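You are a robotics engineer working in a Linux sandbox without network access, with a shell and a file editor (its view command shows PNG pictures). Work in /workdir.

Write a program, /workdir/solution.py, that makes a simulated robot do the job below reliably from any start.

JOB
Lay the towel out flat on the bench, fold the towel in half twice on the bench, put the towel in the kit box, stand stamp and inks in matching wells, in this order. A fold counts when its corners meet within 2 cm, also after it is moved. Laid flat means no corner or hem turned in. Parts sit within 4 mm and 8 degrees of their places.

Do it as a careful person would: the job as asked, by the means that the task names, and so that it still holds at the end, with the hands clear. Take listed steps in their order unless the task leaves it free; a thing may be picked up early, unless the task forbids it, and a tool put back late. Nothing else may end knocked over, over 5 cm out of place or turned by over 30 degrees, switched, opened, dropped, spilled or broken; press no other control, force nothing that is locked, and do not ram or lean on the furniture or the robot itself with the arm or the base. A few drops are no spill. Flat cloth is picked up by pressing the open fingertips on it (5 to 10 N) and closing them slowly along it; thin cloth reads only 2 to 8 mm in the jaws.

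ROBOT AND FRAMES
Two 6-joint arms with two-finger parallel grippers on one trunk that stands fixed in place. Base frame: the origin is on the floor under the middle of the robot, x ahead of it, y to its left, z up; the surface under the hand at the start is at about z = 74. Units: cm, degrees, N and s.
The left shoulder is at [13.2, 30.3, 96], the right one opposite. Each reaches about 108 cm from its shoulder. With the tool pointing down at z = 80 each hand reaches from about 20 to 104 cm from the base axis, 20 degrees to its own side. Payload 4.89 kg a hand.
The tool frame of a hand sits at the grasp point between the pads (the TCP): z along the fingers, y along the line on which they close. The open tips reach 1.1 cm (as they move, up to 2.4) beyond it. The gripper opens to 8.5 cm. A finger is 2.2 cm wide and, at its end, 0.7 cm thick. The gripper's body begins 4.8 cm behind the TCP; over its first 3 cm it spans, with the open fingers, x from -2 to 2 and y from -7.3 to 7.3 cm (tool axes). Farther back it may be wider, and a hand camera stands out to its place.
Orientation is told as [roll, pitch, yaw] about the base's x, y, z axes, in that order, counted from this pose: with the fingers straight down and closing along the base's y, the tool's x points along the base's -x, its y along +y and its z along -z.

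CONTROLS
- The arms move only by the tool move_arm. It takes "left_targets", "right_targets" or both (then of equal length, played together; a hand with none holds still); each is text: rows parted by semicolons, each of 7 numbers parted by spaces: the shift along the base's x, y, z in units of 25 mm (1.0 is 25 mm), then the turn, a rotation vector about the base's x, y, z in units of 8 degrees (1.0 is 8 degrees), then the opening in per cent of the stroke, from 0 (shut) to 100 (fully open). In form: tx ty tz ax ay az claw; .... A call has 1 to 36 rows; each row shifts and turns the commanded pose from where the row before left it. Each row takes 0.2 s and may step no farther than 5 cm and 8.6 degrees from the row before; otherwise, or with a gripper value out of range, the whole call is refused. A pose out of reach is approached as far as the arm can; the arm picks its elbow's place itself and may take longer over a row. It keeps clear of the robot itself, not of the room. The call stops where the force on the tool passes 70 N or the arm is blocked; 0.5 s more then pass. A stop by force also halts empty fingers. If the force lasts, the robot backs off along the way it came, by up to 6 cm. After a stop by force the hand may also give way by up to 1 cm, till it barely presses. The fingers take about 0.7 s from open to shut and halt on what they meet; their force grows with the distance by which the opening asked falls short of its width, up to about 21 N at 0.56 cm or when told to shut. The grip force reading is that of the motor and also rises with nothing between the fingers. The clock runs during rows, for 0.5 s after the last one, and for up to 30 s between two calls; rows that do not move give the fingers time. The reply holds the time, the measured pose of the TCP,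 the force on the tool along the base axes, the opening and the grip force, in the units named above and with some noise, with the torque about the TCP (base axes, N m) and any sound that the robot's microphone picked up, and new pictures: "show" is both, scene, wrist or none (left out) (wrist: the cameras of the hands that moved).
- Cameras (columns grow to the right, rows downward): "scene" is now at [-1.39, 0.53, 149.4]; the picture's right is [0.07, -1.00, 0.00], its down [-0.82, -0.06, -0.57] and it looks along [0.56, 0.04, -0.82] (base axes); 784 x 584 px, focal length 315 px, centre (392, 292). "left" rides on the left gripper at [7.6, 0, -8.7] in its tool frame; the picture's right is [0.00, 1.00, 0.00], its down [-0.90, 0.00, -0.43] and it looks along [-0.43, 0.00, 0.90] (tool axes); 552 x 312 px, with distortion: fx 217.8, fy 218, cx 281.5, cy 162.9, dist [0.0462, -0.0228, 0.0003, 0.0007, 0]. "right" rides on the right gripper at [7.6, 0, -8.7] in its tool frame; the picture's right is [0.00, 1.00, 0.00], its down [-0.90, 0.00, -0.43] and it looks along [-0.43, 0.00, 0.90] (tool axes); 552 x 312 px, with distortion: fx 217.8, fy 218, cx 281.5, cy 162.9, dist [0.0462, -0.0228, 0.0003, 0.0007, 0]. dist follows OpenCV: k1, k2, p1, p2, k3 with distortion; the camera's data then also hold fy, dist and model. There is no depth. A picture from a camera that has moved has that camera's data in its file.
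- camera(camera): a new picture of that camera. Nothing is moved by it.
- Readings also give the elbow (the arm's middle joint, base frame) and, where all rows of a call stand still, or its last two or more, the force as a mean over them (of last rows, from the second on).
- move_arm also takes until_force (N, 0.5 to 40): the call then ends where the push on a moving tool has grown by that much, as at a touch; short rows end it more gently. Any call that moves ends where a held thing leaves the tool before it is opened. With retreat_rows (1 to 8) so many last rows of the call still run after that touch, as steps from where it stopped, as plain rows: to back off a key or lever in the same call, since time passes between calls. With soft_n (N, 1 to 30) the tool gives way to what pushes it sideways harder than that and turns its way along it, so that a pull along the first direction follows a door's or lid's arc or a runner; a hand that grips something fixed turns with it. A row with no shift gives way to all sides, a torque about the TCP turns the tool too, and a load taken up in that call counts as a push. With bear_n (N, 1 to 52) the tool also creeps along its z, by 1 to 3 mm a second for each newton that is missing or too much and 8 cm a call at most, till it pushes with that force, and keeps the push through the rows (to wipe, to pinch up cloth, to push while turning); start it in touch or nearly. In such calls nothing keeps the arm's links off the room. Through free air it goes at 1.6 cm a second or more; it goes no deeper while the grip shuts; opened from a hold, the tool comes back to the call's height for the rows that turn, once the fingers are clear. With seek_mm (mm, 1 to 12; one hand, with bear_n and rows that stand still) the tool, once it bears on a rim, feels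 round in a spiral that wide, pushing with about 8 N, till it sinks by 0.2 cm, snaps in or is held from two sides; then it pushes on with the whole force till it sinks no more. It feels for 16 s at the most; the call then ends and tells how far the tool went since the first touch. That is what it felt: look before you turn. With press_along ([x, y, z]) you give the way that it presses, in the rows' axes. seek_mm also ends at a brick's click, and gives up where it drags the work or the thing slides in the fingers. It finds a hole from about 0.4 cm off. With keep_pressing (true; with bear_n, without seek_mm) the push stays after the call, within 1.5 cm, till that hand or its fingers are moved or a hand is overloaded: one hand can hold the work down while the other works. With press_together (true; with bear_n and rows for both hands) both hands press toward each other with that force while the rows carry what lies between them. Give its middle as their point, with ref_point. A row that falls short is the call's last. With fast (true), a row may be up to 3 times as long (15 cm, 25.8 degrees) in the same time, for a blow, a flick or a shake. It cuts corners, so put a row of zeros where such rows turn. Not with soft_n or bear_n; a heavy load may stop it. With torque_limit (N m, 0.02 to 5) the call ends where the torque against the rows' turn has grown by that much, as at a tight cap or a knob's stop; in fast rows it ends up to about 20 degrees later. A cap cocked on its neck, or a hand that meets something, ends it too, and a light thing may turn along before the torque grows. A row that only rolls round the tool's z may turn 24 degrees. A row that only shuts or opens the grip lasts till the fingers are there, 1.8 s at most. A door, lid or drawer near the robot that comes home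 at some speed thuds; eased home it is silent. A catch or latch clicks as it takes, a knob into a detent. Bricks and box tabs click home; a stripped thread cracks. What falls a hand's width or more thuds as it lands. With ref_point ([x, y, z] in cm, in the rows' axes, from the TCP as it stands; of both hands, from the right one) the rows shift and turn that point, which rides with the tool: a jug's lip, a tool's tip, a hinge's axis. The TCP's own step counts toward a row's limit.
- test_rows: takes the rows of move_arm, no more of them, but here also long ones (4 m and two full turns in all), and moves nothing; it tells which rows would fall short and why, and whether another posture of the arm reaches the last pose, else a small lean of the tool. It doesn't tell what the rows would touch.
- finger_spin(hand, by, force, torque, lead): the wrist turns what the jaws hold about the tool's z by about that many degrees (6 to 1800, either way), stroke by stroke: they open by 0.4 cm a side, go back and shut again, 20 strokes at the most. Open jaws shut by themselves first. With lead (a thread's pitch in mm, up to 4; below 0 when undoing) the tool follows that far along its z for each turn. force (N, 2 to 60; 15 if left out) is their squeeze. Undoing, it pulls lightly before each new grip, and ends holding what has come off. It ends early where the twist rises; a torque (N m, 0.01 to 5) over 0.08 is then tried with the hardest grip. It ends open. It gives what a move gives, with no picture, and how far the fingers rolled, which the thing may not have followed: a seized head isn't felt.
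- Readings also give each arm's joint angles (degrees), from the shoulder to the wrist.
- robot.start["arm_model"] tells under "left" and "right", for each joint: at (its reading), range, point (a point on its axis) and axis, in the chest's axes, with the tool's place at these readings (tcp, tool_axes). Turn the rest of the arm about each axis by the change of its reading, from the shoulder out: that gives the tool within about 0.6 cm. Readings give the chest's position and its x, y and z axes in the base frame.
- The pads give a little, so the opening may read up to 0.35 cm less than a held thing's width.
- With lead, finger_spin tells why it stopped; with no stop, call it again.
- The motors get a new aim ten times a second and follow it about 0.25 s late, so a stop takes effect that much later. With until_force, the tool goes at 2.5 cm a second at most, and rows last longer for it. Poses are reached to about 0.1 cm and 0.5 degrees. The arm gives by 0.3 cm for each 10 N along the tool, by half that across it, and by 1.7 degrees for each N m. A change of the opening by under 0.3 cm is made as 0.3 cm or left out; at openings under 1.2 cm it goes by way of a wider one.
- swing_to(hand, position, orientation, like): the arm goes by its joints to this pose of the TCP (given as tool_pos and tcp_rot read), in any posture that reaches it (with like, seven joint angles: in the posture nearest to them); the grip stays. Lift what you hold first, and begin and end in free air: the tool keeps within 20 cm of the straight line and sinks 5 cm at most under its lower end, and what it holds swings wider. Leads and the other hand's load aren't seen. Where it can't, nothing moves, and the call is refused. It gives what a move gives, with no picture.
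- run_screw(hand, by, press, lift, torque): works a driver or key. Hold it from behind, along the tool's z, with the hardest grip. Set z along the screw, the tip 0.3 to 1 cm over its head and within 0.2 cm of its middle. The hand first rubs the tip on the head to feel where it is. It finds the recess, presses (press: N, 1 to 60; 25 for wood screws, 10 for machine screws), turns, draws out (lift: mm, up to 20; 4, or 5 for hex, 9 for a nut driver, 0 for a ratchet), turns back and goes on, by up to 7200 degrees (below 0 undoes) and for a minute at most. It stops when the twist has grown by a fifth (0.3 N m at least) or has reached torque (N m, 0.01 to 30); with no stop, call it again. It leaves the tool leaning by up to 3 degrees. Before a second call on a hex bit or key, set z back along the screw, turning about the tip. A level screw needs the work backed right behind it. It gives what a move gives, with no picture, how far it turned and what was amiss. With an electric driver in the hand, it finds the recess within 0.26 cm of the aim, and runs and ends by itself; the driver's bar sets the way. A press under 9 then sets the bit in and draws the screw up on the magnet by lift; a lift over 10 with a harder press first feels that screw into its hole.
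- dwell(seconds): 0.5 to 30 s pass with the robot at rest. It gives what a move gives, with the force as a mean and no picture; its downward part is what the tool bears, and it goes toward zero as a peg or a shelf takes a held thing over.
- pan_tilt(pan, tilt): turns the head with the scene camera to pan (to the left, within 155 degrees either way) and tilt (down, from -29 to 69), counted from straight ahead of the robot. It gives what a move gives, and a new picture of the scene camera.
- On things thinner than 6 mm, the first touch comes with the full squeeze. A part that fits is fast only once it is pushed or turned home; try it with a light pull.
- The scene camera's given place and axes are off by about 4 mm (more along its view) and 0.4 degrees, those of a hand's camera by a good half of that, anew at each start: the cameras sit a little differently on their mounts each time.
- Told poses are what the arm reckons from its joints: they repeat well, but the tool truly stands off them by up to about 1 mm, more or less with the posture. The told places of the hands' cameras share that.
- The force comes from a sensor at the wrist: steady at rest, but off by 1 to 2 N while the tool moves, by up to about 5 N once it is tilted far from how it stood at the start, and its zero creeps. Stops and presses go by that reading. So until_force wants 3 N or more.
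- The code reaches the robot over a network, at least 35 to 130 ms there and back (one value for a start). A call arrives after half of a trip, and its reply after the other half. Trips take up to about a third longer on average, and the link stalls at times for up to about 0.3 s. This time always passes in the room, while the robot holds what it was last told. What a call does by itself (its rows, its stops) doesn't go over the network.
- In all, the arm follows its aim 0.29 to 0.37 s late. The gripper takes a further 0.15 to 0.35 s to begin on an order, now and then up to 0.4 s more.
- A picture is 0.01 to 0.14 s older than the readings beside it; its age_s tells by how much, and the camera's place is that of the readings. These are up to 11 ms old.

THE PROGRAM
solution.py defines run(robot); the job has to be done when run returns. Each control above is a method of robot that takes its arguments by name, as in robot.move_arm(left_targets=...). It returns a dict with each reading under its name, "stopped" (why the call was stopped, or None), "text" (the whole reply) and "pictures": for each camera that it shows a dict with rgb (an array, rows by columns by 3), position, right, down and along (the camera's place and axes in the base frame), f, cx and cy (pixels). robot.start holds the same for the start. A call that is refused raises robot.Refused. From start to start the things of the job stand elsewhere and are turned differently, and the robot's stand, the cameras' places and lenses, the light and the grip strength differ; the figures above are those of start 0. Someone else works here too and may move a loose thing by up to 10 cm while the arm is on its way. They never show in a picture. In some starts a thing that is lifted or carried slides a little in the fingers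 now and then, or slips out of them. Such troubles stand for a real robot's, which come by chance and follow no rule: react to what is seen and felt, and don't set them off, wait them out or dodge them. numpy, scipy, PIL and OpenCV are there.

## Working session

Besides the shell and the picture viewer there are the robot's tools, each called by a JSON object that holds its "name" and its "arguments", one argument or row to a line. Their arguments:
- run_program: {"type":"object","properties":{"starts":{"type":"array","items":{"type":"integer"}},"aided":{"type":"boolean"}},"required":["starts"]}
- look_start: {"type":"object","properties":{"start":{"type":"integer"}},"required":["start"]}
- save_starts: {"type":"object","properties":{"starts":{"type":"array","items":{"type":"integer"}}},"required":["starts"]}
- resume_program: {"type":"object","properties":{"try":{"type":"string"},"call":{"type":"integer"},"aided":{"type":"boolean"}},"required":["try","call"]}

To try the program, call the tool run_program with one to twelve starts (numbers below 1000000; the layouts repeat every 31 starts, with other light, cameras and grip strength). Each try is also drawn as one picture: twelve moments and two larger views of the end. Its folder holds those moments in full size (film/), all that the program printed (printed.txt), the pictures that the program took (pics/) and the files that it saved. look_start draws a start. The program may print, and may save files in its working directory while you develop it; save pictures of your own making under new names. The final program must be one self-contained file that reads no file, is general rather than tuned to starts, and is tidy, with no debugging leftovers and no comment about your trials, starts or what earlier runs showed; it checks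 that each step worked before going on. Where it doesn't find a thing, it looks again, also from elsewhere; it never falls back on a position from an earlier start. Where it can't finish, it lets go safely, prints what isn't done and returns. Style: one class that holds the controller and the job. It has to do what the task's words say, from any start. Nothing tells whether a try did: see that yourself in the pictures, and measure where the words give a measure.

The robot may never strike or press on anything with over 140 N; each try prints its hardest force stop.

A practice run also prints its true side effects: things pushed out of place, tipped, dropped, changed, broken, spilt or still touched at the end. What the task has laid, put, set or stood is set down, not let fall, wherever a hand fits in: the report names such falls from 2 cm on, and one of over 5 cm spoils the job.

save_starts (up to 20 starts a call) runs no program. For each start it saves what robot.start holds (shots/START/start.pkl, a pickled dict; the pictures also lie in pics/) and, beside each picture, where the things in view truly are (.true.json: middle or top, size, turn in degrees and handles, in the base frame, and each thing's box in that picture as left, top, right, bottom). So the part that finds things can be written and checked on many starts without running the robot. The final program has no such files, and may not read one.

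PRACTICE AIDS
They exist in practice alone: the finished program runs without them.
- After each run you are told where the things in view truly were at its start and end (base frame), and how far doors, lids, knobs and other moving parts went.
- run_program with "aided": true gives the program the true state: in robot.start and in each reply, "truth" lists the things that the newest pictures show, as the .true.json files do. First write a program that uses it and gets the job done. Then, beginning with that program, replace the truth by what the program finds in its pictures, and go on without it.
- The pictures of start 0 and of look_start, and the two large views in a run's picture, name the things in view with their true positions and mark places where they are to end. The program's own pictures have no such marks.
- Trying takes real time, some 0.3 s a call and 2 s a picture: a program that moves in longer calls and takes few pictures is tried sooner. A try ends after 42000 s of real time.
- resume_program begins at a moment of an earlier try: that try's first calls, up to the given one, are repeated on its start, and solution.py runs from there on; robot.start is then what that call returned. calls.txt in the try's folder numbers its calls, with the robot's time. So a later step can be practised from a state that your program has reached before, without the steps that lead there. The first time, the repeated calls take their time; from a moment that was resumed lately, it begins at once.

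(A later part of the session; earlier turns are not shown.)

```bash
cd /workdir; cat src/00_head.py src/10_arm.py
```

```text
"""Lay a towel flat, fold it twice, put it in the kit box, then seat the stamp and the inks.

Units are cm, degrees and N, in the base frame.  A hand's pose is six numbers: the point where
its shut fingertips meet, its yaw, and its lean (a level vector toward which the fingers point,
as long as the angle by which they leave the vertical).
"""
from itertools import combinations, permutations, product
from types import SimpleNamespace

import cv2
import numpy as np
from scipy import ndimage
from scipy.spatial.transform import Rotation

HANDS = ("left", "right")
SIDE = {"left": 1.0, "right": -1.0}
OTHER = {"left": "right", "right": "left"}
NEAR, FAR = -1, 1               # the towel's two long sides, and the ways toward them

BENCH_Z = 74.0
STROKE = 8.5                    # widest opening of the jaws
TIP = 2.4                       # from the TCP to the shut fingertips
CAMERA_MOUNT = (-7.6, 0.0, 8.7 + TIP)   # a hand's camera, from its fingertips
FINGERTIP_HALVES = (0.9, 0.5)   # of the end face of the shut fingers
WRIST_RANGE = 168.0
MAX_LEAN = 42.0                 # at the bench; with more, the forearm comes down on things
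ARM_GAP = 3.5                   # least room between the two arms
ROOM = (15.0, 135.0, -105.0, 115.0)     # x and y bounds of the bench map
WOOD = np.array([1.17, 1.0, 0.815])     # the bench's colour in a balanced picture
WOOD_WARMTH = 0.35

TOWEL_LONG, TOWEL_SHORT = 47.3, 34.4
TOWEL_DIAGONAL = float(np.hypot(TOWEL_LONG, TOWEL_SHORT))
PAD_LONG, PAD_SHORT = TOWEL_LONG / 2, TOWEL_SHORT / 2      # the towel, folded twice
LAYER = 0.1                     # thickness of the cloth under a fingertip
FIRM = 0.135                    # jaws narrower than this hold cloth by its very edge
DOUBLED = 0.225                 # jaws wider than this hold more than one layer
OUTLINE_STEP = 0.2
RIM = np.array([(a, b) for a in np.linspace(-0.5, 0.5, 11) for b in np.linspace(-0.5, 0.5, 9)
                if 0.5 in (abs(a), abs(b))])        # points round a unit square
BITES = (2.6, 3.0, 3.8, 4.8)    # how much of a corner a pinch takes in, try after try
TRAIL_WIDTHS = (7, 10, 13, 14, 14, 12, 10, 8, 6)    # room beside a trailed towel, tail to head
KINK = 1.5                      # length of the tip that a pinch may fold over
SCOOP_ROWS = (3, 2, 1, 2, 2, 3, 2, 1, 2)
FOLD_DRAG = {FAR: 0.0, NEAR: 15.0}      # how far the towel is drawn nearer as this side is lifted
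FOLD_RISE = {FAR: ((0.14, 7.5), (0.33, 13.0), (0.48, 14.8), (0.66, 14.0)),      # share of the way, height
             NEAR: ((0.42, 9.0), (0.36, 15.5), (0.48, 14.8), (0.66, 14.0))}
FOLD_FALL = ((0.81, 11.2), (0.93, 6.8), (0.97, 1.6), (1.0, 1.2))
CREASE_BITES = (5.0, 5.8, 4.4)

WELL_PITCH, STAMP_PITCH = 5.4, 5.8
WELL_Z = BENCH_Z + 2.3          # top of the insert that holds the wells
RING_RADIUS = 2.47
CAP_RADIUS = 1.8
POT_HEIGHT = 4.9
STAMP_SIDE, BLOCK_HEIGHT, STAMP_HEIGHT = 3.8, 2.7, 6.3
KNOB_RADIUS = 1.28
TRAY_Z = BENCH_Z + 0.5          # floor of the tray, and of the box
BOX_HALF, BOX_DEPTH = 14.5, 3.1
BAY_HALVES = np.array([13.8, 10.5])     # of the box's compartment for the towel
INKS = ("red", "yellow", "green", "blue")
PART_HEIGHT = {"stamp": STAMP_HEIGHT, **dict.fromkeys(INKS, POT_HEIGHT)}
GRIP_HEIGHT = {"stamp": BLOCK_HEIGHT, **dict.fromkeys(INKS, 2.4)}    # fingertips above a part's foot


class KitJob:
    """Controls the two arms and carries out the job."""

    def __init__(self, robot):
        self.robot = robot
        self.state = dict(robot.start)
        self.opening = {hand: self.state[hand + "_grip_width"] for hand in HANDS}
        self.arms = {hand: self.measure_arm(robot.start["arm_model"][hand]) for hand in HANDS}
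        self.mount_error = {"left": np.zeros(3), "right": np.zeros(3), "scene": np.zeros(3)}
        self.wood_seen = {camera: [] for camera in self.mount_error}
        self.bench = None
        self.box = None
        self.parts = {}
        self.done = []
        self.site = None
        self.towel_near = None
        self.misses = []
        self.laid = []

    # ------------------------------------------------------------------ small geometry

    @staticmethod
    def unit(vector):
        vector = np.asarray(vector, float)
        return vector / np.maximum(np.linalg.norm(vector, axis=-1, keepdims=True), 1e-9)

    @staticmethod
    def heading(vector):
        return float(np.degrees(np.arctan2(vector[1], vector[0])))

    @staticmethod
    def toward(degrees):
        return np.array([np.cos(np.radians(degrees)), np.sin(np.radians(degrees))])

    @staticmethod
    def leftward(vector):
        return np.array([-vector[1], vector[0]])

    @staticmethod
    def wrap(degrees, period=360.0):
        return (degrees + period / 2) % period - period / 2

    @staticmethod
    def gap(a, b):
        return float(np.linalg.norm(np.asarray(a)[:2] - np.asarray(b)[:2]))

    @staticmethod
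    def at(point, z, yaw, lean=(0.0, 0.0)):
        return np.array([point[0], point[1], z, yaw, lean[0], lean[1]], float)

    @staticmethod
    def shifted(pose, by=(0.0, 0.0), z=None):
        pose = np.array(pose, float)
        pose[:2] += by
        if z is not None:
            pose[2] = z
        return pose

    @staticmethod
    def raised(pose, by):
        return pose + [0, 0, by, 0, 0, 0]

    def arc(self, first, last, profile):
        """Poses between two others, each given by its share of the way and its height."""
        return [self.shifted(first + share * (last - first), z=BENCH_Z + height)
                for share, height in profile]

    # ------------------------------------------------------------------ arm model

    def measure_arm(self, model):
        """Link lengths and offsets of one arm, from the robot's own description."""
        points = np.array(model["point"]) + self.state["chest position"]
        normal = np.array(model["axis"][1])
        base, shoulder, _, elbow, wrist, _, flange = points

        def in_plane(vector):
            return np.linalg.norm(vector - normal * (vector @ normal))

        tcp = np.array(model["tcp"]) + self.state["chest position"]
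        knuckle = (flange - wrist) @ model["axis"][5]
        return SimpleNamespace(
            base=base, upper=in_plane(elbow - shoulder), fore=in_plane(wrist - elbow),
            offset=(points[5] - base) @ normal, knuckle=abs(knuckle),
            hand=abs((tcp - wrist) @ model["axis"][6]) + TIP)

    @staticmethod
    def turn_of(pose):
        lean = Rotation.from_rotvec([pose[5], -pose[4], 0.0], degrees=True)
        return lean * Rotation.from_euler("z", pose[3], degrees=True)

    def fingers_of(self, pose):
        angle = np.radians(np.hypot(pose[4], pose[5]))
        return np.append(np.sin(angle) * self.unit(pose[4:6]), -np.cos(angle))

    def pose(self, hand):
        """The hand's present pose, with its yaw counted the way that the wrist can turn."""
        turn = Rotation.from_euler("xyz", self.state[hand + "_tcp_rot"], degrees=True)
        fingers = turn.apply([0.0, 0.0, -1.0])
        lean = np.degrees(np.arccos(np.clip(-fingers[2], -1, 1))) * self.unit(fingers[:2])
        tip = np.array(self.state[hand + "_tool_pos"]) + TIP * fingers
        pose = self.at(tip, tip[2], 0.0, lean)
        pose[3] = (self.turn_of(pose).inv() * turn).as_rotvec(degrees=True)[2]
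        return self.unwound(hand, pose)

    def unwound(self, hand, pose):
        joints = self.posture(hand, pose)
        about = joints.bearing + joints.twist
        return self.at(pose, pose[2], about + self.wrap(pose[3] - about), pose[4:6])

    def posture(self, hand, pose):
        """Where the arm's joints are for a pose, and how much reach it has to spare."""
        arm = self.arms[hand]
        fingers = self.fingers_of(pose)
        knuckle = pose[:3] - arm.hand * fingers
        out = (knuckle - arm.base)[:2]
        skew = np.arcsin(np.clip(arm.offset / np.linalg.norm(out), -1, 1))
        bearing = self.heading(out) - np.degrees(skew)
        ahead = np.append(self.toward(bearing), 0.0)
        normal = np.append(self.toward(bearing + 90), 0.0)
        forward = self.unit(np.cross(fingers, normal))
        corner = knuckle - arm.knuckle * forward
        wrist = corner - arm.offset * normal
        span = np.linalg.norm(wrist - arm.base)
        cosine = (arm.upper ** 2 + span ** 2 - arm.fore ** 2) / (2 * arm.upper * span)
        rise = np.arctan2(wrist[2] - arm.base[2], (wrist - arm.base) @ ahead)
        rise += np.arccos(np.clip(cosine, -1, 1))
        elbow = arm.base + arm.upper * (np.cos(rise) * ahead + [0.0, 0.0, np.sin(rise)])
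        return SimpleNamespace(bearing=bearing, spare=arm.upper + arm.fore - span, elbow=elbow,
                               wrist=wrist, corner=corner, knuckle=knuckle,
                               inboard=arm.offset * normal,
                               cramped=span < 25 or (wrist - arm.base) @ ahead < 15,
                               twist=-self.heading(self.turn_of(pose).inv().apply(forward)))

    def reachable(self, hand, pose):
        return self.posture(hand, pose).spare >= 0.7

    def comfortable(self, hand, pose, spare=1.2):
        """Whether the arm takes a pose with room to spare, in its joints and from the wall."""
        joints = self.posture(hand, pose)
        return (joints.spare >= spare and abs(joints.twist) < WRIST_RANGE and not joints.cramped
                and not self.overhang(hand, pose))

    def overhang(self, hand, pose):
        """By how much a hand is too near the bench's far edge, where a wall may stand."""
        if self.bench is None or pose[:2] @ self.bench.back < self.bench.depth - 35:
            return 0.0
        joints = self.posture(hand, pose)
        bulges = pose[:3] + self.turn_of(pose).apply([CAMERA_MOUNT, (0, 3, 8), (0, -3, 8)])
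        bulges = np.vstack([bulges, joints.knuckle, joints.corner])
        return max((bulges[:, :2] @ self.bench.back).max() + 6.0 - self.bench.depth, 0.0)

    def allowed(self, hand, pose):
        """The nearest pose that is within reach and clear of the wall."""
        pose = self.leaned(hand, pose)
        excess = self.overhang(hand, pose)
        return self.shifted(pose, -excess * self.bench.back) if excess else pose

    def leaned(self, hand, pose, way=None):
        """The pose, leaning just as far as the arm needs (outward unless told), else drawn in."""
        if self.reachable(hand, pose):
            return pose
        outward = self.unit(pose[:2] - self.arms[hand].base[:2])
        way = outward if way is None else way
        along, most = pose[4:6] @ way, np.clip(MAX_LEAN + pose[2] - BENCH_Z - 2, MAX_LEAN, 76)
        room = max(np.sqrt(max(along ** 2 + most ** 2 - pose[4:6] @ pose[4:6], 0)) - along, 0)

        def eased(amount):
            inward, lean = -max(amount - room, 0) * outward, min(amount, room) * way
            return pose + [*inward, 0, 0, *lean]

        low, high = 0.0, room + 30
        for _ in range(9):
            middle = (low + high) / 2
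            low, high = (low, middle) if self.reachable(hand, eased(middle)) else (middle, high)
        return eased(high)

    def body(self, hand, pose, opening):
        """Spheres (x, y, z, radius) that cover the arm and its hand."""
        joints, base = self.posture(hand, pose), self.arms[hand].base
        turn = self.turn_of(pose)
        camera_side, closing, back = turn.apply([[-1, 0, 0], [0, 1, 0], [0, 0, 1]])
        tip, inboard = pose[:3], joints.inboard
        limbs = [(base + inboard, joints.elbow + inboard, 7.5),
                 (joints.elbow + inboard, joints.elbow, 7.5),
                 (joints.elbow, joints.wrist, 5.0),
                 (joints.wrist - 0.1 * inboard, joints.corner, 5.0),
                 (1.2 * joints.corner - 0.2 * joints.knuckle, joints.knuckle, 4.7),
                 (joints.knuckle + 2 * back, tip + 11 * back, 4.7),
                 (tip + 11.5 * back - 2.5 * camera_side, tip + 12 * back + 8 * camera_side, 3.0)]
        for sign in (-1, 1):
            root = tip + 8 * back + sign * (2.5 + 0.3 * opening) * closing
            limbs.append((tip + back + sign * opening / 2 * closing, root, 2.2))
        spheres = []
        for start, end, radius in limbs:
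            count = int(np.linalg.norm(end - start) / (0.6 * radius)) + 2
            spheres += [[*centre, radius] for centre in np.linspace(start, end, count)]
        return np.array(spheres)

    def headroom(self, pose, opening):
        """How far a hand, apart from its fingertips, stays above the bench and what is on it."""
        half = opening / 2
        outline = [(1.1, half + 1.3, 3.0), (2.0, half + 3.0, 5.0), (2.0, 6.4 + 0.22 * half, 8.5),
                   (4.3, 2.5, 11.0)]
        points = [(a * x, b * y, z) for x, y, z in outline for a in (-1, 1) for b in (-1, 1)]
        points += [(x, y, z) for x, z in ((-5.5, 10.0), (-9.8, 11.0)) for y in (-2.4, 2.4)]
        points = pose[:3] + self.turn_of(pose).apply(points)
        floor = np.select([self.depth_in_bay(points) > 1, self.depth_in_box(points) > -1,
                           self.clearance(points) < 1],
                          [TRAY_Z, TRAY_Z + BOX_DEPTH, TRAY_Z + STAMP_HEIGHT], BENCH_Z)
        return float((points[:, 2] - floor).min())

    def room_between(self, poses, opening=4.0):
        """The clear distance between the two arms at these poses."""
        return self.apart(*(self.body(hand, poses[hand], opening) for hand in HANDS))

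    @staticmethod
    def apart(first, second):
        distance = np.linalg.norm(first[:, None, :3] - second[None, :, :3], axis=2)
        return float((distance - first[:, None, 3] - second[None, :, 3]).min())

    def cheapest(self, options, opening):
        """Of each hand's options (a pose and a cost), the best that keep the arms apart, or None."""
        for choice in sorted(product(*options.values()), key=lambda both: sum(o.cost for o in both)):
            for hand, option in zip(options, choice):
                if not hasattr(option, "body"):
                    option.body = self.body(hand, option.pose, opening)
            if len(choice) == 1 or self.apart(choice[0].body, choice[1].body) > ARM_GAP:
                return dict(zip(options, choice))
        return None

    # ------------------------------------------------------------------ motion

    def call(self, control, **arguments):
        reply = getattr(self.robot, control)(**arguments)
        self.state.update(reply)
        return reply

    def send(self, rows, **options):
        targets = {hand + "_targets": "; ".join(" ".join(f"{value:.4f}" for value in row)
                                                for row in own) for hand, own in rows.items()}
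        return self.call("move_arm", **targets, **options)

    def rows_along(self, hand, poses):
        turns = Rotation.concatenate([self.turn_of(pose) for pose in poses])
        tcp = poses[:, :3] - TIP * turns.apply([0.0, 0.0, -1.0])
        steps = (turns[1:] * turns[:-1].inv()).as_rotvec(degrees=True)
        claw = np.full(len(steps), np.clip(100 * self.opening[hand] / STROKE, 0, 100))
        return np.column_stack([np.diff(tcp, axis=0) / 2.5, steps / 8, claw])

    def timed(self, paths, step, ease):
        """Turn waypoints into one pose a row, in step for both hands and smoothed over `ease`."""
        routes = {}
        for hand, waypoints in paths.items():
            stops = [self.pose(hand)]
            stops += [self.unwound(hand, self.allowed(hand, pose)) for pose in waypoints]
            legs = [np.linspace(a, b, 13)[1:] for a, b in zip(stops, stops[1:])]
            routes[hand] = np.array(stops[:1] + [self.allowed(hand, p) for p in np.vstack(legs)])
        effort = 1e-6
        for hand, route in routes.items():
            rows = self.rows_along(hand, route)
            effort = np.maximum(effort, np.linalg.norm(rows[:, :3], axis=1) * 2.5 / step)
            effort = np.maximum(effort, np.linalg.norm(rows[:, 3:6], axis=1))
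        clock = np.concatenate([[0.0], np.cumsum(effort)])
        ticks = np.linspace(0.0, clock[-1], int(np.ceil(clock[-1])) + 1)
        ticks = np.pad(ticks, ease - 1, mode="edge")
        window = np.ones(ease) / ease
        return {hand: np.column_stack([np.convolve(np.interp(ticks, clock, column), window, "valid")
                                       for column in route.T]) for hand, route in routes.items()}

    def move(self, paths, step=4.5, ease=2, opening=None, **options):
        """Lead each hand through its waypoints.  True if nothing stopped it and it got there."""
        if opening is not None:
            self.opening.update({hand: opening for hand in paths})
        routes = self.timed(paths, step, ease)
        for first in range(0, len(next(iter(routes.values()))) - 1, 35):
            rows = {}
            for hand, route in routes.items():
                part = route[first + 1:first + 36]
                part = part + np.outer(np.linspace(1, 0, len(part) + 1)[1:],
                                       self.pose(hand) - route[first])
                rows[hand] = self.rows_along(hand, np.vstack([self.pose(hand), part, part[-1]]))
            try:
                if self.send(rows, **options)["stopped"]:
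                    return False
            except self.robot.Refused:
                return False
        return all(np.linalg.norm(self.pose(hand)[:3] - route[-1, :3]) < 1.5
                   for hand, route in routes.items())

    def play(self, paths, counts, **options):
        """Lead each hand through its waypoints in one call, with so many rows to each."""
        clock, rows = np.cumsum([0, *counts]), {}
        for hand, path in paths.items():
            columns = [np.interp(range(clock[-1] + 1), clock, column)
                       for column in np.vstack([self.pose(hand), path]).T]
            rows[hand] = self.rows_along(hand, np.column_stack(columns))
        return self.send(rows, **options)

    def go(self, paths, **options):
        """A move that has to arrive."""
        if not self.move(paths, **options):
            raise RuntimeError(self.state["stopped"] or "a hand did not get to its place")

    def set_jaws(self, hands, opening):
        self.opening.update({hand: opening for hand in hands})
        self.send({hand: [[0, 0, 0, 0, 0, 0, 100 * opening / STROKE]] for hand in hands})

    def width(self, hand):
        return self.state[hand + "_grip_width"]

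    def risen(self, hand, z):
        """The hand's pose, upright and at least this high."""
        pose = self.pose(hand)
        return self.at(pose, max(pose[2], z), pose[3])

    def travel(self, goals, over=BENCH_Z + 12, **options):
        """Take empty hands to their goals, high enough to pass over all that is on the bench."""
        def paths():
            return {hand: [self.risen(hand, over), self.shifted(goal, z=max(goal[2], over)), goal]
                    for hand, goal in goals.items()}

        if len(goals) == 1:
            self.make_way(*paths().popitem())
        if not self.move(paths(), **options):
            if self.state["stopped"]:
                raise RuntimeError(self.state["stopped"])
            self.park(*(hand for hand in HANDS if hand not in self.holding()))
            self.go(paths(), **options)

    def make_way(self, hand, waypoints):
        """Park the idle arm if it stands in the way of the working one."""
        idle, stops = OTHER[hand], [self.pose(hand), *waypoints]
        poses = np.vstack([np.linspace(a, b, 5) for a, b in zip(stops, stops[1:])])
        room = min(self.room_between({hand: self.leaned(hand, pose), idle: self.pose(idle)}, STROKE)
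                   for pose in poses)
        if room < 6 and idle not in self.holding():
            self.park(idle)

    def parked(self, hand):
        aside = 14.0 if hand == "left" else 4.0
        return self.at(self.arms[hand].base[:2] + [42.0, aside], BENCH_Z + 26, 0.0)

    def park(self, *hands):
        self.go({hand: [self.risen(hand, BENCH_Z + 14), self.parked(hand)] for hand in hands})

    def workable(self, hand, pose, opening):
        """Whether a hand can take a pose over the bench while the other one is parked."""
        poses = {hand: pose, OTHER[hand]: self.parked(OTHER[hand])}
        return (self.comfortable(hand, pose, 0.7) and self.headroom(pose, opening) > 0.5
                and self.room_between(poses) > ARM_GAP)
```

```bash
cd /workdir; cat src/60_fold.py
```

```text
    # ------------------------------------------------------------------ folding

    def inspect(self, long, short, tolerance):
        """The outline of the folded towel, which has to be a clean rectangle of this size."""
        shape = self.find_towel(20 + 0.68 * long)
        if min(max(self.misfit(shape, *size)) for size in permutations((long, short))) > tolerance:
            raise RuntimeError("the towel's corners don't meet")
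        return shape

    def fold_lengthwise(self, shape):
        """Bring one long hem over onto the other, taut.  Gives the side on which both then lie."""
        corners, side = self.corners_of(shape), self.held_side(shape)
        grips, goals = self.plan_pair(corners[side], -side), corners[-side]
        if grips is None:
            raise RuntimeError("the towel's corners are out of reach")
        grips = self.take(grips)
        starts = {hand: self.pose(hand) for hand in HANDS}
        self.carry({hand: [self.shifted(start, 2 * goals[hand].ahead, BENCH_Z + 5.5)]
                    for hand, start in starts.items()}, step=2.0)
        span = self.tauten(TOWEL_LONG + 0.5, dict.fromkeys(HANDS, 0.5))
        slack, drag = (span - self.gap(*starts.values())) / 2, -FOLD_DRAG[side] * self.site.ahead
        insets = {hand: (grips[hand].tip.point - starts[hand][:2]) @ corner.ahead + 0.7 * corner.size
                  - 0.3 - np.clip(slack, -0.3, 0.6) for hand, corner in corners[side].items()}

        def paths(profile):
            left, right = (goals[hand].point - insets[hand] * goals[hand].ahead for hand in HANDS)
            for hand, goal in goals.items():
                place = (left + right) / 2 + SIDE[hand] * span / 2 * self.unit(left - right)
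                out = self.toward(self.heading(goal.ahead) - side * SIDE[hand] * grips[hand].slant)
                last = self.laying_pose(hand, place, BENCH_Z + 1.2, grips[hand].last_yaw, out)
                yield hand, self.arc(self.shifted(starts[hand], drag + slack * goal.aside), last, profile)

        for goal in goals.values():
            goal.point = goal.point + drag
        self.carry(dict(paths(FOLD_RISE[side])), step=2.0)
        for hand, goal in goals.items():
            seen = self.same_tip(self.silhouette([self.picture(hand)], goal.point, 11, 0.07), goal, 7.0)
            moved = seen.point + 0.5 * goal.size * goal.out - goal.point
            goal.point, starts[hand] = goal.point + moved, self.shifted(starts[hand], moved)
        self.carry(dict(paths(FOLD_FALL)), step=2.0)
        self.release_corners(grips["left"].tip.hem)
        self.towel_near = shape.centre + drag + TOWEL_SHORT / 4 * goals["left"].ahead
        self.lay_out(goals.values(), 2)
        return -side

    def edge_grip(self, hand, point, out, bite, thickness):
        """A grip on an edge of the folded towel; or None."""
        pose = self.stance(hand, point - (bite - 0.8) / 2 * out, out, bite + 0.8,
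                           self.roll_over(thickness, bite + 0.8))
        if pose is None:
            return None
        return SimpleNamespace(hand=hand, pose=pose, out=out, bite=bite, thickness=thickness,
                               anchor=point - bite * out)

    def take_edge(self, grip, least):
        """Pinch an edge.  If the jaws hold less than this, smooth it out again and give False."""
        self.pinch({grip.hand: grip}, grip.thickness)
        if self.width(grip.hand) > least:
            return True
        self.lift([grip.hand], -3.5, step=0.4, ease=1, until_force=3.5)
        self.stroke({grip.hand: grip.out}, 7.0, 4, (0, 8, 5))
        self.lift([grip.hand], 9)
        return False

    def crosswise_plans(self, shape, hems, bite):
        """The ways for one hand to take either end of the strip over to the other end."""
        corners = self.corners_of(shape)
        ends = {end: (corners[NEAR][end].point + corners[FAR][end].point) / 2 for end in HANDS}
        for hand, end in product(HANDS, HANDS):
            moving, stack = corners[hems][end], corners[hems][OTHER[end]]
            out = self.unit(ends[end] - ends[OTHER[end]])
            grip = self.edge_grip(hand, ends[end], out, bite, 2 * LAYER)
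            if grip is None:
                continue
            middle = stack.point - (self.gap(moving.point, ends[end]) - 0.2) * stack.ahead
            goal = middle + (bite - 0.4) * out
            last = self.laying_pose(hand, goal, BENCH_Z + 1.8, grip.pose[3], -out)
            path = [self.at((grip.anchor + goal) / 2, BENCH_Z + PAD_LONG - bite + 1.4, last[3]),
                    self.at(goal + 3.1 * out, BENCH_Z + 6.5, last[3], last[4:6] / 2), last]
            if self.gap(last, goal) < 0.1 and all(self.workable(hand, pose, 1.6)
                                                  for pose in (grip.pose, last)):
                cost = np.hypot(*grip.pose[4:6]) + np.linalg.norm(last[4:6] - 35 * out)
                edges = [SimpleNamespace(point=middle, out=-out),
                         SimpleNamespace(point=stack.point - stack.ahead, out=-out)]
                yield SimpleNamespace(grip=grip, path=path, edges=edges, cost=cost)

    def fold_crosswise(self, hems, tolerance):
        """Fold the strip end over end.  Gives the heading of the new crease from the middle."""
        for bite in (4.8, 5.4, 4.4):
            shape = self.inspect(TOWEL_LONG, PAD_SHORT, tolerance)
            plan = min(self.crosswise_plans(shape, hems, bite), key=lambda plan: plan.cost, default=None)
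            if plan and self.take_edge(plan.grip, 0.235):
                hand, out = plan.grip.hand, plan.grip.out
                self.make_way(hand, plan.path)
                self.carry({hand: plan.path[:1]}, step=2.0, ease=3)
                self.carry({hand: plan.path[1:]}, step=1.5, ease=3)
                self.release({hand: -out}, draw=5.5)
                self.towel_near = shape.centre - PAD_LONG / 2 * out
                self.lay_out(plan.edges, 4)
                return self.heading(out)
        raise RuntimeError("the end of the folded towel could not be pinched")

    # ------------------------------------------------------------------ into the box

    def box_towel(self, heading, tolerance):
        """Take the folded towel by its crease, which lies roughly this way, and lay it in the bay."""
        for bite in CREASE_BITES:
            self.find_box()
            corners = self.box_round(self.inspect(PAD_LONG, PAD_SHORT, tolerance)).corners
            middle = corners.mean(axis=0)
            crease = max((corners + np.roll(corners, 1, axis=0)) / 2, key=self.toward(heading).dot)
            plan = self.plan_entry(crease, self.unit(crease - middle), bite)
            if plan and self.take_edge(plan.grip, 0.3):
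                return self.draw_in(plan, tolerance)
        raise RuntimeError("the folded towel could not be picked up")

    def plan_entry(self, crease, out, bite):
        """A grip on the crease, and the pose in which it is laid in the bay; or None."""
        inward = -self.box.along * np.sign(self.box.along @ self.box.bay)
        goal = self.box.bay + (PAD_LONG / 2 - bite + 1.8) * inward
        turn, plans = self.wrap(self.heading(inward) - self.heading(out)), []
        grips = [self.edge_grip(hand, crease, out, bite, 4 * LAYER) for hand in HANDS]
        for grip, slope in product(filter(None, grips), (25, 15, 5, -5)):
            last = self.at(goal, TRAY_Z + 1.5, grip.pose[3] + turn, -slope * inward)
            behind = self.at(self.box.bay - (BOX_HALF + 14) * inward, BENCH_Z + PAD_LONG + 3, last[3])
            if self.workable(grip.hand, last, 1.6):
                cost = 3 * np.hypot(*grip.pose[4:6]) + np.hypot(*self.leaned(grip.hand, behind)[4:6]) - slope
                plans.append(SimpleNamespace(grip=grip, behind=behind, last=last, inward=inward, cost=cost))
        return min(plans, key=lambda plan: plan.cost, default=None)

    def draw_in(self, plan, tolerance):
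        """Lay the towel's free end behind the box and draw it over the wall, so that it stays flat."""
        hand, start = plan.grip.hand, self.pose(plan.grip.hand)
        lifted = [self.at(start[:2] - 12 * plan.grip.out, plan.behind[2], start[3]), plan.behind]
        drawn = [self.raised(plan.behind, -5), self.shifted(plan.behind, 13 * plan.inward, BENCH_Z + 10),
                 self.shifted(plan.last, -3 * plan.inward, BENCH_Z + 6), plan.last]
        self.make_way(hand, lifted + drawn)
        self.carry({hand: lifted}, step=2.5, ease=6)
        self.carry({hand: drawn}, step=1.5, ease=3)
        self.release({hand: plan.inward}, draw=1.4)
        self.towel_near = self.box.bay
        self.find_box()
        shape = self.inspect(PAD_LONG, PAD_SHORT, tolerance + 1.5)
        if self.depth_in_bay(shape.outline).min() < -1.0:
            raise RuntimeError("the towel hangs over the wall of the box")
```

```bash
cd /workdir; cat src/50_towel_hold.py
```

```text
    # ------------------------------------------------------------------ handling cloth

    def plan_grips(self, tips, bite=BITES[0], held=None):
        """The best way to pinch a tip with each of these hands, beside those `held`; or None."""
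        options = {hand: list(self.grips_on(hand, tip, bite)) for hand, tip in tips.items()}
        options.update({hand: [grip] for hand, grip in (held or {}).items()})
        return self.cheapest(options, bite + 0.8)

    def grips_on(self, hand, tip, bite):
        """The ways to pinch a tip that leave the wrist free to turn it as far as planned.

        One finger stands on the cloth and the other sweeps the tip toward it.
        """
        now, hem = self.pose(hand)[3], tip.hem
        for swing in (0, 15, -15, 30, -30, 42, -42):
            out = self.toward(self.heading(tip.out) + swing)
            across, turns, slant = self.leftward(out), np.zeros(2), 0.0
            if hem:
                slant = np.clip(np.degrees(np.arcsin(SIDE[hand] * out @ hem.left)), 0, 60)
                turns += hem.turn + self.wrap(self.heading(hem.out) - self.heading(out))
                turns[1] += hem.way * SIDE[hand] * slant
            inset = 2.2 * np.sin(np.radians(swing)) * min(abs(swing) / 45, 1)
            middle = tip.point + inset * across - (bite - 0.8) / 2 * out
            for pose in self.stances(hand, middle, out, 2.0, bite + 0.8):
                twist = abs(self.posture(hand, pose).twist + turns).max()
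                if twist < WRIST_RANGE:
                    cost = (abs(swing) / 30 + (np.hypot(*pose[4:6]) / 30) ** 2 + twist / 600
                            + abs(pose[3] - now) / 900)
                    yield SimpleNamespace(pose=pose, out=out, bite=bite, cost=cost, tip=tip, slant=slant,
                                          hung_yaw=pose[3] + turns[0], last_yaw=pose[3] + turns[1])

    def was_laid(self, tip):
        return any(self.gap(tip.point, place) < 6.5 for place in self.laid)

    def stances(self, hand, middle, out, roll, opening):
        """The poses that set both fingertips on the bench round a point, one further `out`."""
        feet = middle + np.outer((-1, 0, 1), (opening / 2 + 0.4) * out)
        if max(self.elbow_room(feet).min(), self.depth_in_bay(feet).min()) < 1.7:
            return
        across = self.leftward(out)
        across *= np.sign(across @ (middle - self.arms[hand].base[:2]))
        for yaw in self.heading(out) + np.array([-90, 90]):
            lean = 0
            while lean < MAX_LEAN:
                heel = min(lean / 12, 1.0) * across
                pose = self.at(middle + heel, BENCH_Z, yaw, lean * across - roll * out)
                easy = self.comfortable(hand, self.shifted(pose, z=BENCH_Z + 2))
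                if easy and self.headroom(pose, opening) > 0.5:
                    yield self.unwound(hand, pose)
                lean += 10 if easy or not lean else 2

    def close_up(self, grips):
        """For each hand, a closer look at the tip that it is about to pinch."""
        poses = {hand: self.viewpoint(hand, grip.tip.point - grip.tip.out, 22, [grip.pose[3]])
                 for hand, grip in grips.items()}
        self.travel(poses, over=BENCH_Z + 8, opening=STROKE)
        return {hand: self.same_tip(self.silhouette([self.picture(hand)], grip.tip.point, 13, 0.07),
                                    grip.tip) for hand, grip in grips.items()}

    def same_tip(self, shape, tip, within=4.0):
        """The tip of a closer view that answers to one seen before."""
        tips = [other for other in (self.tips_of(shape) if shape else [])
                if self.gap(other.point, tip.point) < within and other.out @ tip.out > 0.2]
        if not tips:
            raise RuntimeError("the towel is not where it was")
        same = min(tips, key=lambda other: other.blunt + self.gap(other.point, tip.point) / 3)
        same.hem = tip.hem
        return same

    def pinch(self, grips, thickness=0.0):
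        """Press the open fingertips on the cloth and shut them, the inner one staying in place."""
        self.touch_down({hand: grip.pose for hand, grip in grips.items()},
                        {hand: grip.bite + 0.8 for hand, grip in grips.items()})
        force, rows = (10, 10) if thickness else (8, 7)
        self.stroke({hand: grip.out for hand, grip in grips.items()}, 0.0, force, (4, rows, 3),
                    thickness)
        self.lift(grips, 3.0 if thickness else 1.5, step=1.0)

    def touch_down(self, poses, openings):
        """Bring the hands over these poses and lower each until its fingertips rest there."""
        self.opening.update(openings)
        self.travel({hand: self.shifted(pose, z=BENCH_Z + 2.8) for hand, pose in poses.items()},
                    over=BENCH_Z + 9)
        for hand, pose in poses.items():
            self.move({hand: [self.shifted(pose, z=BENCH_Z - 1.2)]}, step=0.4, ease=1, until_force=3.5)

    def stroke(self, ways, opening, force, timing, thickness=0.0):
        """Bear on the cloth and move the jaws, one finger staying put and one going its way.

        `timing` counts the rows before, during and after the jaws' motion.
        """
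        before, during, after = timing
        rows = {}
        for hand, way in ways.items():
            widths = np.linspace(self.opening[hand], opening, during + 1)
            widths = np.pad(widths, (before, after), "edge")
            shifts = widths / 2 - 0.005 * (-1) ** np.arange(len(widths))
            sinking = self.shortening(np.maximum(widths, widths[0]))
            changes = np.column_stack([np.outer(shifts, way), -sinking, 0 * widths,
                                       -np.outer(self.roll_over(thickness, widths), way)])
            rows[hand] = self.rows_along(hand, self.pose(hand) + changes - changes[0])
            rows[hand][:, 6] = 100 * widths[1:] / STROKE
            self.opening[hand] = opening
        self.send(rows, bear_n=force)

    @staticmethod
    def roll_over(step, opening):
        """The roll that sets the outer fingertip lower than the inner one by this step."""
        return np.minimum(np.degrees(step / (opening + 0.7)), 16 * abs(step))

    @staticmethod
    def shortening(opening):
        """How far the fingertips draw back as the jaws open."""
        return 1.3 * (np.maximum(opening, 0) / STROKE) ** 2.5

    def lift(self, hands, by, **options):
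        return self.move({hand: [self.raised(self.pose(hand), by)] for hand in hands}, **options)

    def stance(self, hand, middle, out, opening, roll=0.0):
        """The most upright stance that leaves the wrist free to turn both ways; or None."""
        now = self.pose(hand)[3]
        poses = [pose for pose in self.stances(hand, middle, out, roll, opening)
                 if abs(self.posture(hand, pose).twist) < 125]
        return min(poses, key=lambda pose: np.hypot(*pose[4:6]) + abs(pose[3] - now) / 30,
                   default=None)

    def holding(self):
        return [hand for hand in HANDS if self.opening[hand] == 0 and self.width(hand) > 0.06]

    def carry(self, paths, **options):
        """A move with cloth in the hands, which must still be there afterwards."""
        self.go(paths, **options)
        if set(paths) - set(self.holding()):
            raise RuntimeError("the towel slipped from a hand")

    def laying_pose(self, hand, point, z, yaw, out):
        """A pose for setting an edge down with the fingers sloping along the cloth."""
        other = OTHER[hand]
        beside = self.parked(other)
        if other in self.holding():
            beside = self.shifted(self.risen(other, z), point - self.pose(hand)[:2], z)
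        for slope in (35, 28, 20, 10, 0):
            pose = self.leaned(hand, self.at(point, z, yaw, -slope * out))
            if (not self.posture(hand, pose).cramped
                    and not self.overhang(hand, self.shifted(pose, 2.5 * out))
                    and self.room_between({hand: pose, other: beside}) > ARM_GAP
                    and min(self.headroom(self.shifted(pose, by), 1.6) for by in (0, 2 * out)) > 0.7):
                break
        return pose

    def release(self, outs, draw=3.5):
        """Open the hands and draw them out from under the cloth."""
        self.set_jaws(outs, 1.6)
        poses = {hand: self.pose(hand) for hand in outs}
        self.move({hand: [self.shifted(pose, (draw - 1) * outs[hand], pose[2] + 0.5),
                          self.shifted(pose, draw * outs[hand], pose[2] + 3),
                          self.at(pose[:2] + draw * outs[hand], BENCH_Z + 8, pose[3])]
                   for hand, pose in poses.items()}, step=2.5)
        self.shake_off(outs)

    def release_corners(self, hem):
        """Let go of two laid corners; one whose tip is doubled under is left standing."""
        outs = {hand: self.toward(self.pose(hand)[3] + 90) for hand in HANDS}
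        outs = {hand: hem.way * np.sign(out @ self.site.ahead) * out for hand, out in outs.items()}
        self.laid = [self.pose(hand)[:2] + 2 * outs[hand] for hand in HANDS]
        tucked = [hand for hand in HANDS if self.width(hand) > DOUBLED and hem.way == hem.side]
        if tucked:
            self.move({hand: [self.at(self.pose(hand)[:2] + 0.7 * outs[hand], BENCH_Z + 0.5,
                                      self.pose(hand)[3])] for hand in tucked})
        self.release({hand: out * (hand not in tucked) for hand, out in outs.items()})

    def shake_off(self, hands):
        """Open wide before rising, so that no cloth stays draped on a finger."""
        self.set_jaws(hands, STROKE)
        self.lift(hands, 5)

    def put_down(self):
        """Lower whatever cloth is held onto a free part of the bench and take the hands away."""
        hands = self.holding()
        if len(hands) == 2 and self.pose("right")[2] > BENCH_Z + 20:
            self.set_jaws([hands.pop()], STROKE)
        paths = {hand: [self.shifted(self.pose(hand), z=BENCH_Z + 3)] for hand in hands}
        if len(hands) == 1 and self.pose(hands[0])[2] > BENCH_Z + 20:
            pose, points = self.pose(hands[0]), self.bench.grid.points[..., :2]
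            cost = np.linalg.norm(points - pose[:2], axis=2)
            cost += 9 * np.maximum(14 - np.minimum(self.bench.clear, self.bench.inside), 0)
            for hand in {"left", *hands}:
                cost += 9 * np.maximum(np.linalg.norm(points - self.arms[hand].base[:2], axis=2) - 90, 0)
            above = self.at(points.reshape(-1, 2)[cost.argmin()], BENCH_Z + 50, pose[3])
            paths = {hands[0]: [above, self.shifted(above, z=BENCH_Z + 4)]}
            self.towel_near = above[:2]
            self.make_way(hands[0], paths[hands[0]])
        if hands:
            self.move(paths, step=3.0, ease=6)
        self.set_jaws(HANDS, 3.0)
        self.move({hand: [self.risen(hand, BENCH_Z + 8)] for hand in HANDS})
        self.shake_off(HANDS)

    # ------------------------------------------------------------------ laying the towel flat

    def lay_flat(self):
        """Work on the towel until its outline is the whole rectangle, and give that outline.

        What is folded on top is scooped outward; what is tucked under comes on top when the
        towel is turned over.
        """
        areas, tolerance = [], 1.1
        for _ in range(30):
            try:
                shape = self.find_towel()
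                if self.lies_open(shape):
                    shape, flat = self.smooth_out(shape, tolerance)
                    if flat:
                        return shape
                    tolerance = min(tolerance + 0.1, 1.4)
                areas.append(shape.area)
                stuck = len(areas) > 4 and max(areas[-4:]) < 1.03 * max(areas[:-4])
                grips = None if stuck and not self.lies_open(shape) else self.best_pair(shape)
                if grips:
                    self.spread(grips)
                else:
                    areas = []
                    self.draw_out(shape)
            except RuntimeError:
                self.put_down()
        raise RuntimeError("the towel would not lie flat")

    def lies_open(self, shape):
        sides, corners = self.misfit(shape, TOWEL_SHORT, TOWEL_LONG)
        return sides < 4.5 and corners < 5 and shape.area > 0.89 * TOWEL_LONG * TOWEL_SHORT

    def draw_out(self, shape):
        """Take the likeliest corner in the left hand and trail the towel out from it."""
        def cost(grip):
            return (grip.tip.angle / 30 + 0.3 * grip.cost + 2 * self.misses_at(grip.tip)
                    - self.gap(grip.tip.point, shape.centre) / 8)

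        grips = [grip for tip in self.tips_of(shape) if self.clearance(tip.point) > 1.5
                 for grip in self.grips_on("left", tip, BITES[0])]
        if grips:
            self.take({"left": min(grips, key=cost)}, (3.4, 4.2, 5.4))
            self.trail()
        else:
            self.fetch(shape)

    def fetch(self, shape):
        """Take the towel by its middle and set it down where its corners can be got at."""
        grips = [self.edge_grip(hand, shape.centre + 3 * out, out, 6.0, 0.0)
                 for hand in HANDS for out in self.toward(np.arange(0, 180, 30)).T]
        grip = min(filter(None, grips), key=lambda grip: np.hypot(*grip.pose[4:6]), default=None)
        if grip is None:
            raise RuntimeError("the towel is out of reach")
        self.pinch({grip.hand: grip})
        self.lift([grip.hand], 45, step=3.0)
        self.put_down()

    def misses_at(self, tip):
        return sum(self.gap(tip.point, point) < 3 for point in self.misses)

    def take(self, grips, bites=BITES):
        """Look closely and pinch, again where a hand gets no firm hold.  Gives the grips made."""
        held = {}
        for bite in bites:
            self.misses += [grip.tip.point for hand, grip in grips.items() if hand not in held]
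            tips = self.close_up({hand: grip for hand, grip in grips.items() if hand not in held})
            grips = self.plan_grips(tips, bite, held)
            if grips is None:
                break
            self.pinch({hand: grips[hand] for hand in tips})
            held = {hand: grip for hand, grip in grips.items() if self.width(hand) > FIRM}
            if len(held) == len(grips):
                self.misses = []
                return grips
            self.release({hand: grip.out for hand, grip in grips.items() if hand not in held})
        raise RuntimeError("a corner could not be pinched")

    def trail(self):
        """Let the towel hang from the left hand, then lay it in a line toward the right one."""
        def merit(line):
            spans = {hand: np.linalg.norm(line - arm.base[:2], axis=1)
                     for hand, arm in self.arms.items()}
            room = np.minimum(self.clearance(line), self.on_bench(line) + 1) - TRAIL_WIDTHS
            return 0.25 * self.gap(line[0], line[-1]) + min(
                2, room.min(), 90 - spans["left"][0], 95 - spans["left"][-1], 95 - spans["right"][-1])

        heads = [self.on_site(ahead, left) for ahead in (-9, -4, 1, 6) for left in (-29, -25, -21)]
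        ways = [length * self.toward(self.site.angle + turn)
                for turn in (90, 80, 100, 70, 110, 60, 50) for length in (57, 52, 46)]
        tail, *_, head = max((np.linspace(head + way, head, len(TRAIL_WIDTHS))
                              for way in ways for head in heads), key=merit)
        start = self.pose("left")
        yaw = start[3] + np.clip(self.wrap(self.heading(head - tail) + 90 - start[3], 180), -60, 60)
        yaw = np.clip(yaw, -130, 110)
        high = BENCH_Z + TOWEL_DIAGONAL + 8
        rise = [self.shifted(start, z=high), self.at(tail, high, yaw), self.at(tail, high - 8, yaw)]
        self.make_way("left", rise + [self.at(head, BENCH_Z + 1.5, yaw)])
        self.carry({"left": rise}, step=4.0, ease=6)
        self.carry({"left": [self.at(head, BENCH_Z + 1.5, yaw)]}, step=3.0, ease=5)
        self.release({"left": self.unit(head - tail)})
        self.towel_near, self.laid = self.site.centre, [head]

    def plan_pair(self, tips, way):
        """Grips on the two ends of what may be a hem, to lay it near or far; or None."""
        left = self.unit(tips["left"].point - tips["right"].point)
        ahead = -self.leftward(left)
        side = FAR if (tips["left"].out + tips["right"].out) @ ahead > 0 else NEAR
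        hem = SimpleNamespace(left=left, out=side * ahead, side=side, way=way,
                              turn=self.wrap(self.heading(self.site.left) - self.heading(left)))
        return self.plan_grips({hand: SimpleNamespace(**{**vars(tip), "hem": hem})
                                for hand, tip in tips.items()})

    def doubt(self, shape, first, second):
        """How unlikely two tips are to be the ends of a long hem or, less useful, of a diagonal."""
        span, share = self.gap(first.point, second.point), shape.area / (TOWEL_LONG * TOWEL_SHORT)
        beside = (shape.outline - first.point) @ self.leftward(self.unit(second.point - first.point))
        as_hem = (max(TOWEL_LONG - 4 - span, 3 * (span - TOWEL_LONG - 0.5), 0) / 4
                  + max(min(beside.max(), -beside.min()) - 3, 0) / (16 if share > 0.5 else 6)
                  + 1.6 * (0.7 - self.runs_with_weave(shape, first.point, second.point))
                  + 2 * (share < 0.33))
        as_diagonal = 1.7 + 2 * (share > 0.5) + max(TOWEL_DIAGONAL - 7 - span, 0) / 4
        return min(as_hem, as_diagonal) + sum(0.8 * tip.blunt + 0.2 * self.misses_at(tip)
                                              for tip in (first, second))

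    def best_pair(self, shape):
        """Grips on the two most promising tips, and rather not on those that were just laid."""
        options, wide_open = [], shape.area > 0.65 * TOWEL_LONG * TOWEL_SHORT
        for ends in combinations([tip for tip in self.tips_of(shape) if tip.angle < 147], 2):
            first, second = (tip.point for tip in ends)
            if (self.gap(first, second) > TOWEL_SHORT + 3
                    or wide_open and abs((first - second) @ self.site.left) > TOWEL_SHORT - 2):
                nearness = (shape.centre - (first + second) / 2) @ self.site.ahead
                doubt = self.doubt(shape, *ends) + wide_open * nearness / 20
                doubt += 1.5 * all(map(self.was_laid, ends))
                options.append((doubt, ends))
        best, least = None, 4.5
        for doubt, ends in sorted(options, key=lambda option: option[0]):
            for left, right in permutations(ends):
                if doubt > least or self.unit(left.point - right.point) @ self.site.left < -0.2:
                    continue
                grips = self.plan_pair({"left": left, "right": right}, NEAR)
                if grips:
                    cost = doubt + 0.1 * sum(grip.cost for grip in grips.values())
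                    if cost < least:
                        best, least = grips, cost
        return best

    def tauten(self, most, shares):
        """Draw the hands apart until the cloth pulls.  Gives the span at which it is just taut."""
        across = (self.pose("left") - self.pose("right"))[:2]
        extra = most * self.unit(across) - across
        self.move({hand: [self.shifted(self.pose(hand), SIDE[hand] * share * extra)]
                   for hand, share in shares.items()},
                  step=0.4 * max(shares.values()) ** 1.5, ease=1, until_force=3)
        return self.gap(*map(self.pose, HANDS)) - 1.2

    def spread(self, grips):
        """Hang the towel from two corners, pull it taut, and lay it on the site."""
        grips = self.take(grips)
        hem, starts = grips["left"].tip.hem, {hand: self.pose(hand) for hand in HANDS}
        span = self.gap(*starts.values()) - 1.5

        def abreast(ahead, z, span, aside=0.0):
            return {hand: self.at(self.on_site(ahead, aside + SIDE[hand] * span / 2), BENCH_Z + z,
                                  grips[hand].hung_yaw) for hand in HANDS}

        hung = abreast(0, TOWEL_SHORT + 4, span, min(span - TOWEL_LONG + 5, 0) / 2)
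        self.carry({hand: self.arc(starts[hand], hung[hand], ((0.2, 20), (1, TOWEL_SHORT + 4)))
                    for hand in HANDS}, step=3.5, ease=6)
        span = self.tauten(TOWEL_DIAGONAL, {"left": 1.0, "right": 0.0})
        if self.holding() == ["left"] or (span < TOWEL_SHORT and len(self.holding()) == 2):
            self.set_jaws(["right"], STROKE)
            self.trail()
            return
        drop = TOWEL_SHORT - 2.2 if span < TOWEL_LONG else TOWEL_LONG * TOWEL_SHORT / TOWEL_DIAGONAL
        hung = abreast(PAD_SHORT + 6.5, drop + 1.5, span)
        self.carry({hand: [hung[hand]] for hand in HANDS}, step=3.0, ease=6)
        paths = {}
        for hand, grip in grips.items():
            places = [self.on_site(PAD_SHORT - drop, SIDE[hand] * half)
                      for half in np.arange(span / 2, 12, -0.5)]
            place = next((place for place in places if self.elbow_room(place) > 4), places[-1])
            out = -self.toward(self.site.angle - SIDE[hand] * grip.slant)
            last = self.laying_pose(hand, place, BENCH_Z + 1.0, grip.last_yaw, out)
            paths[hand] = self.arc(self.pose(hand), last,
                                   ((0.15, drop - 2.5), (0.6, 0.52 * drop), (0.94, 3.0), (1, 1.0)))
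        self.carry(paths, step=2.5, ease=3)
        self.release_corners(hem)
        self.towel_near = self.site.centre
```

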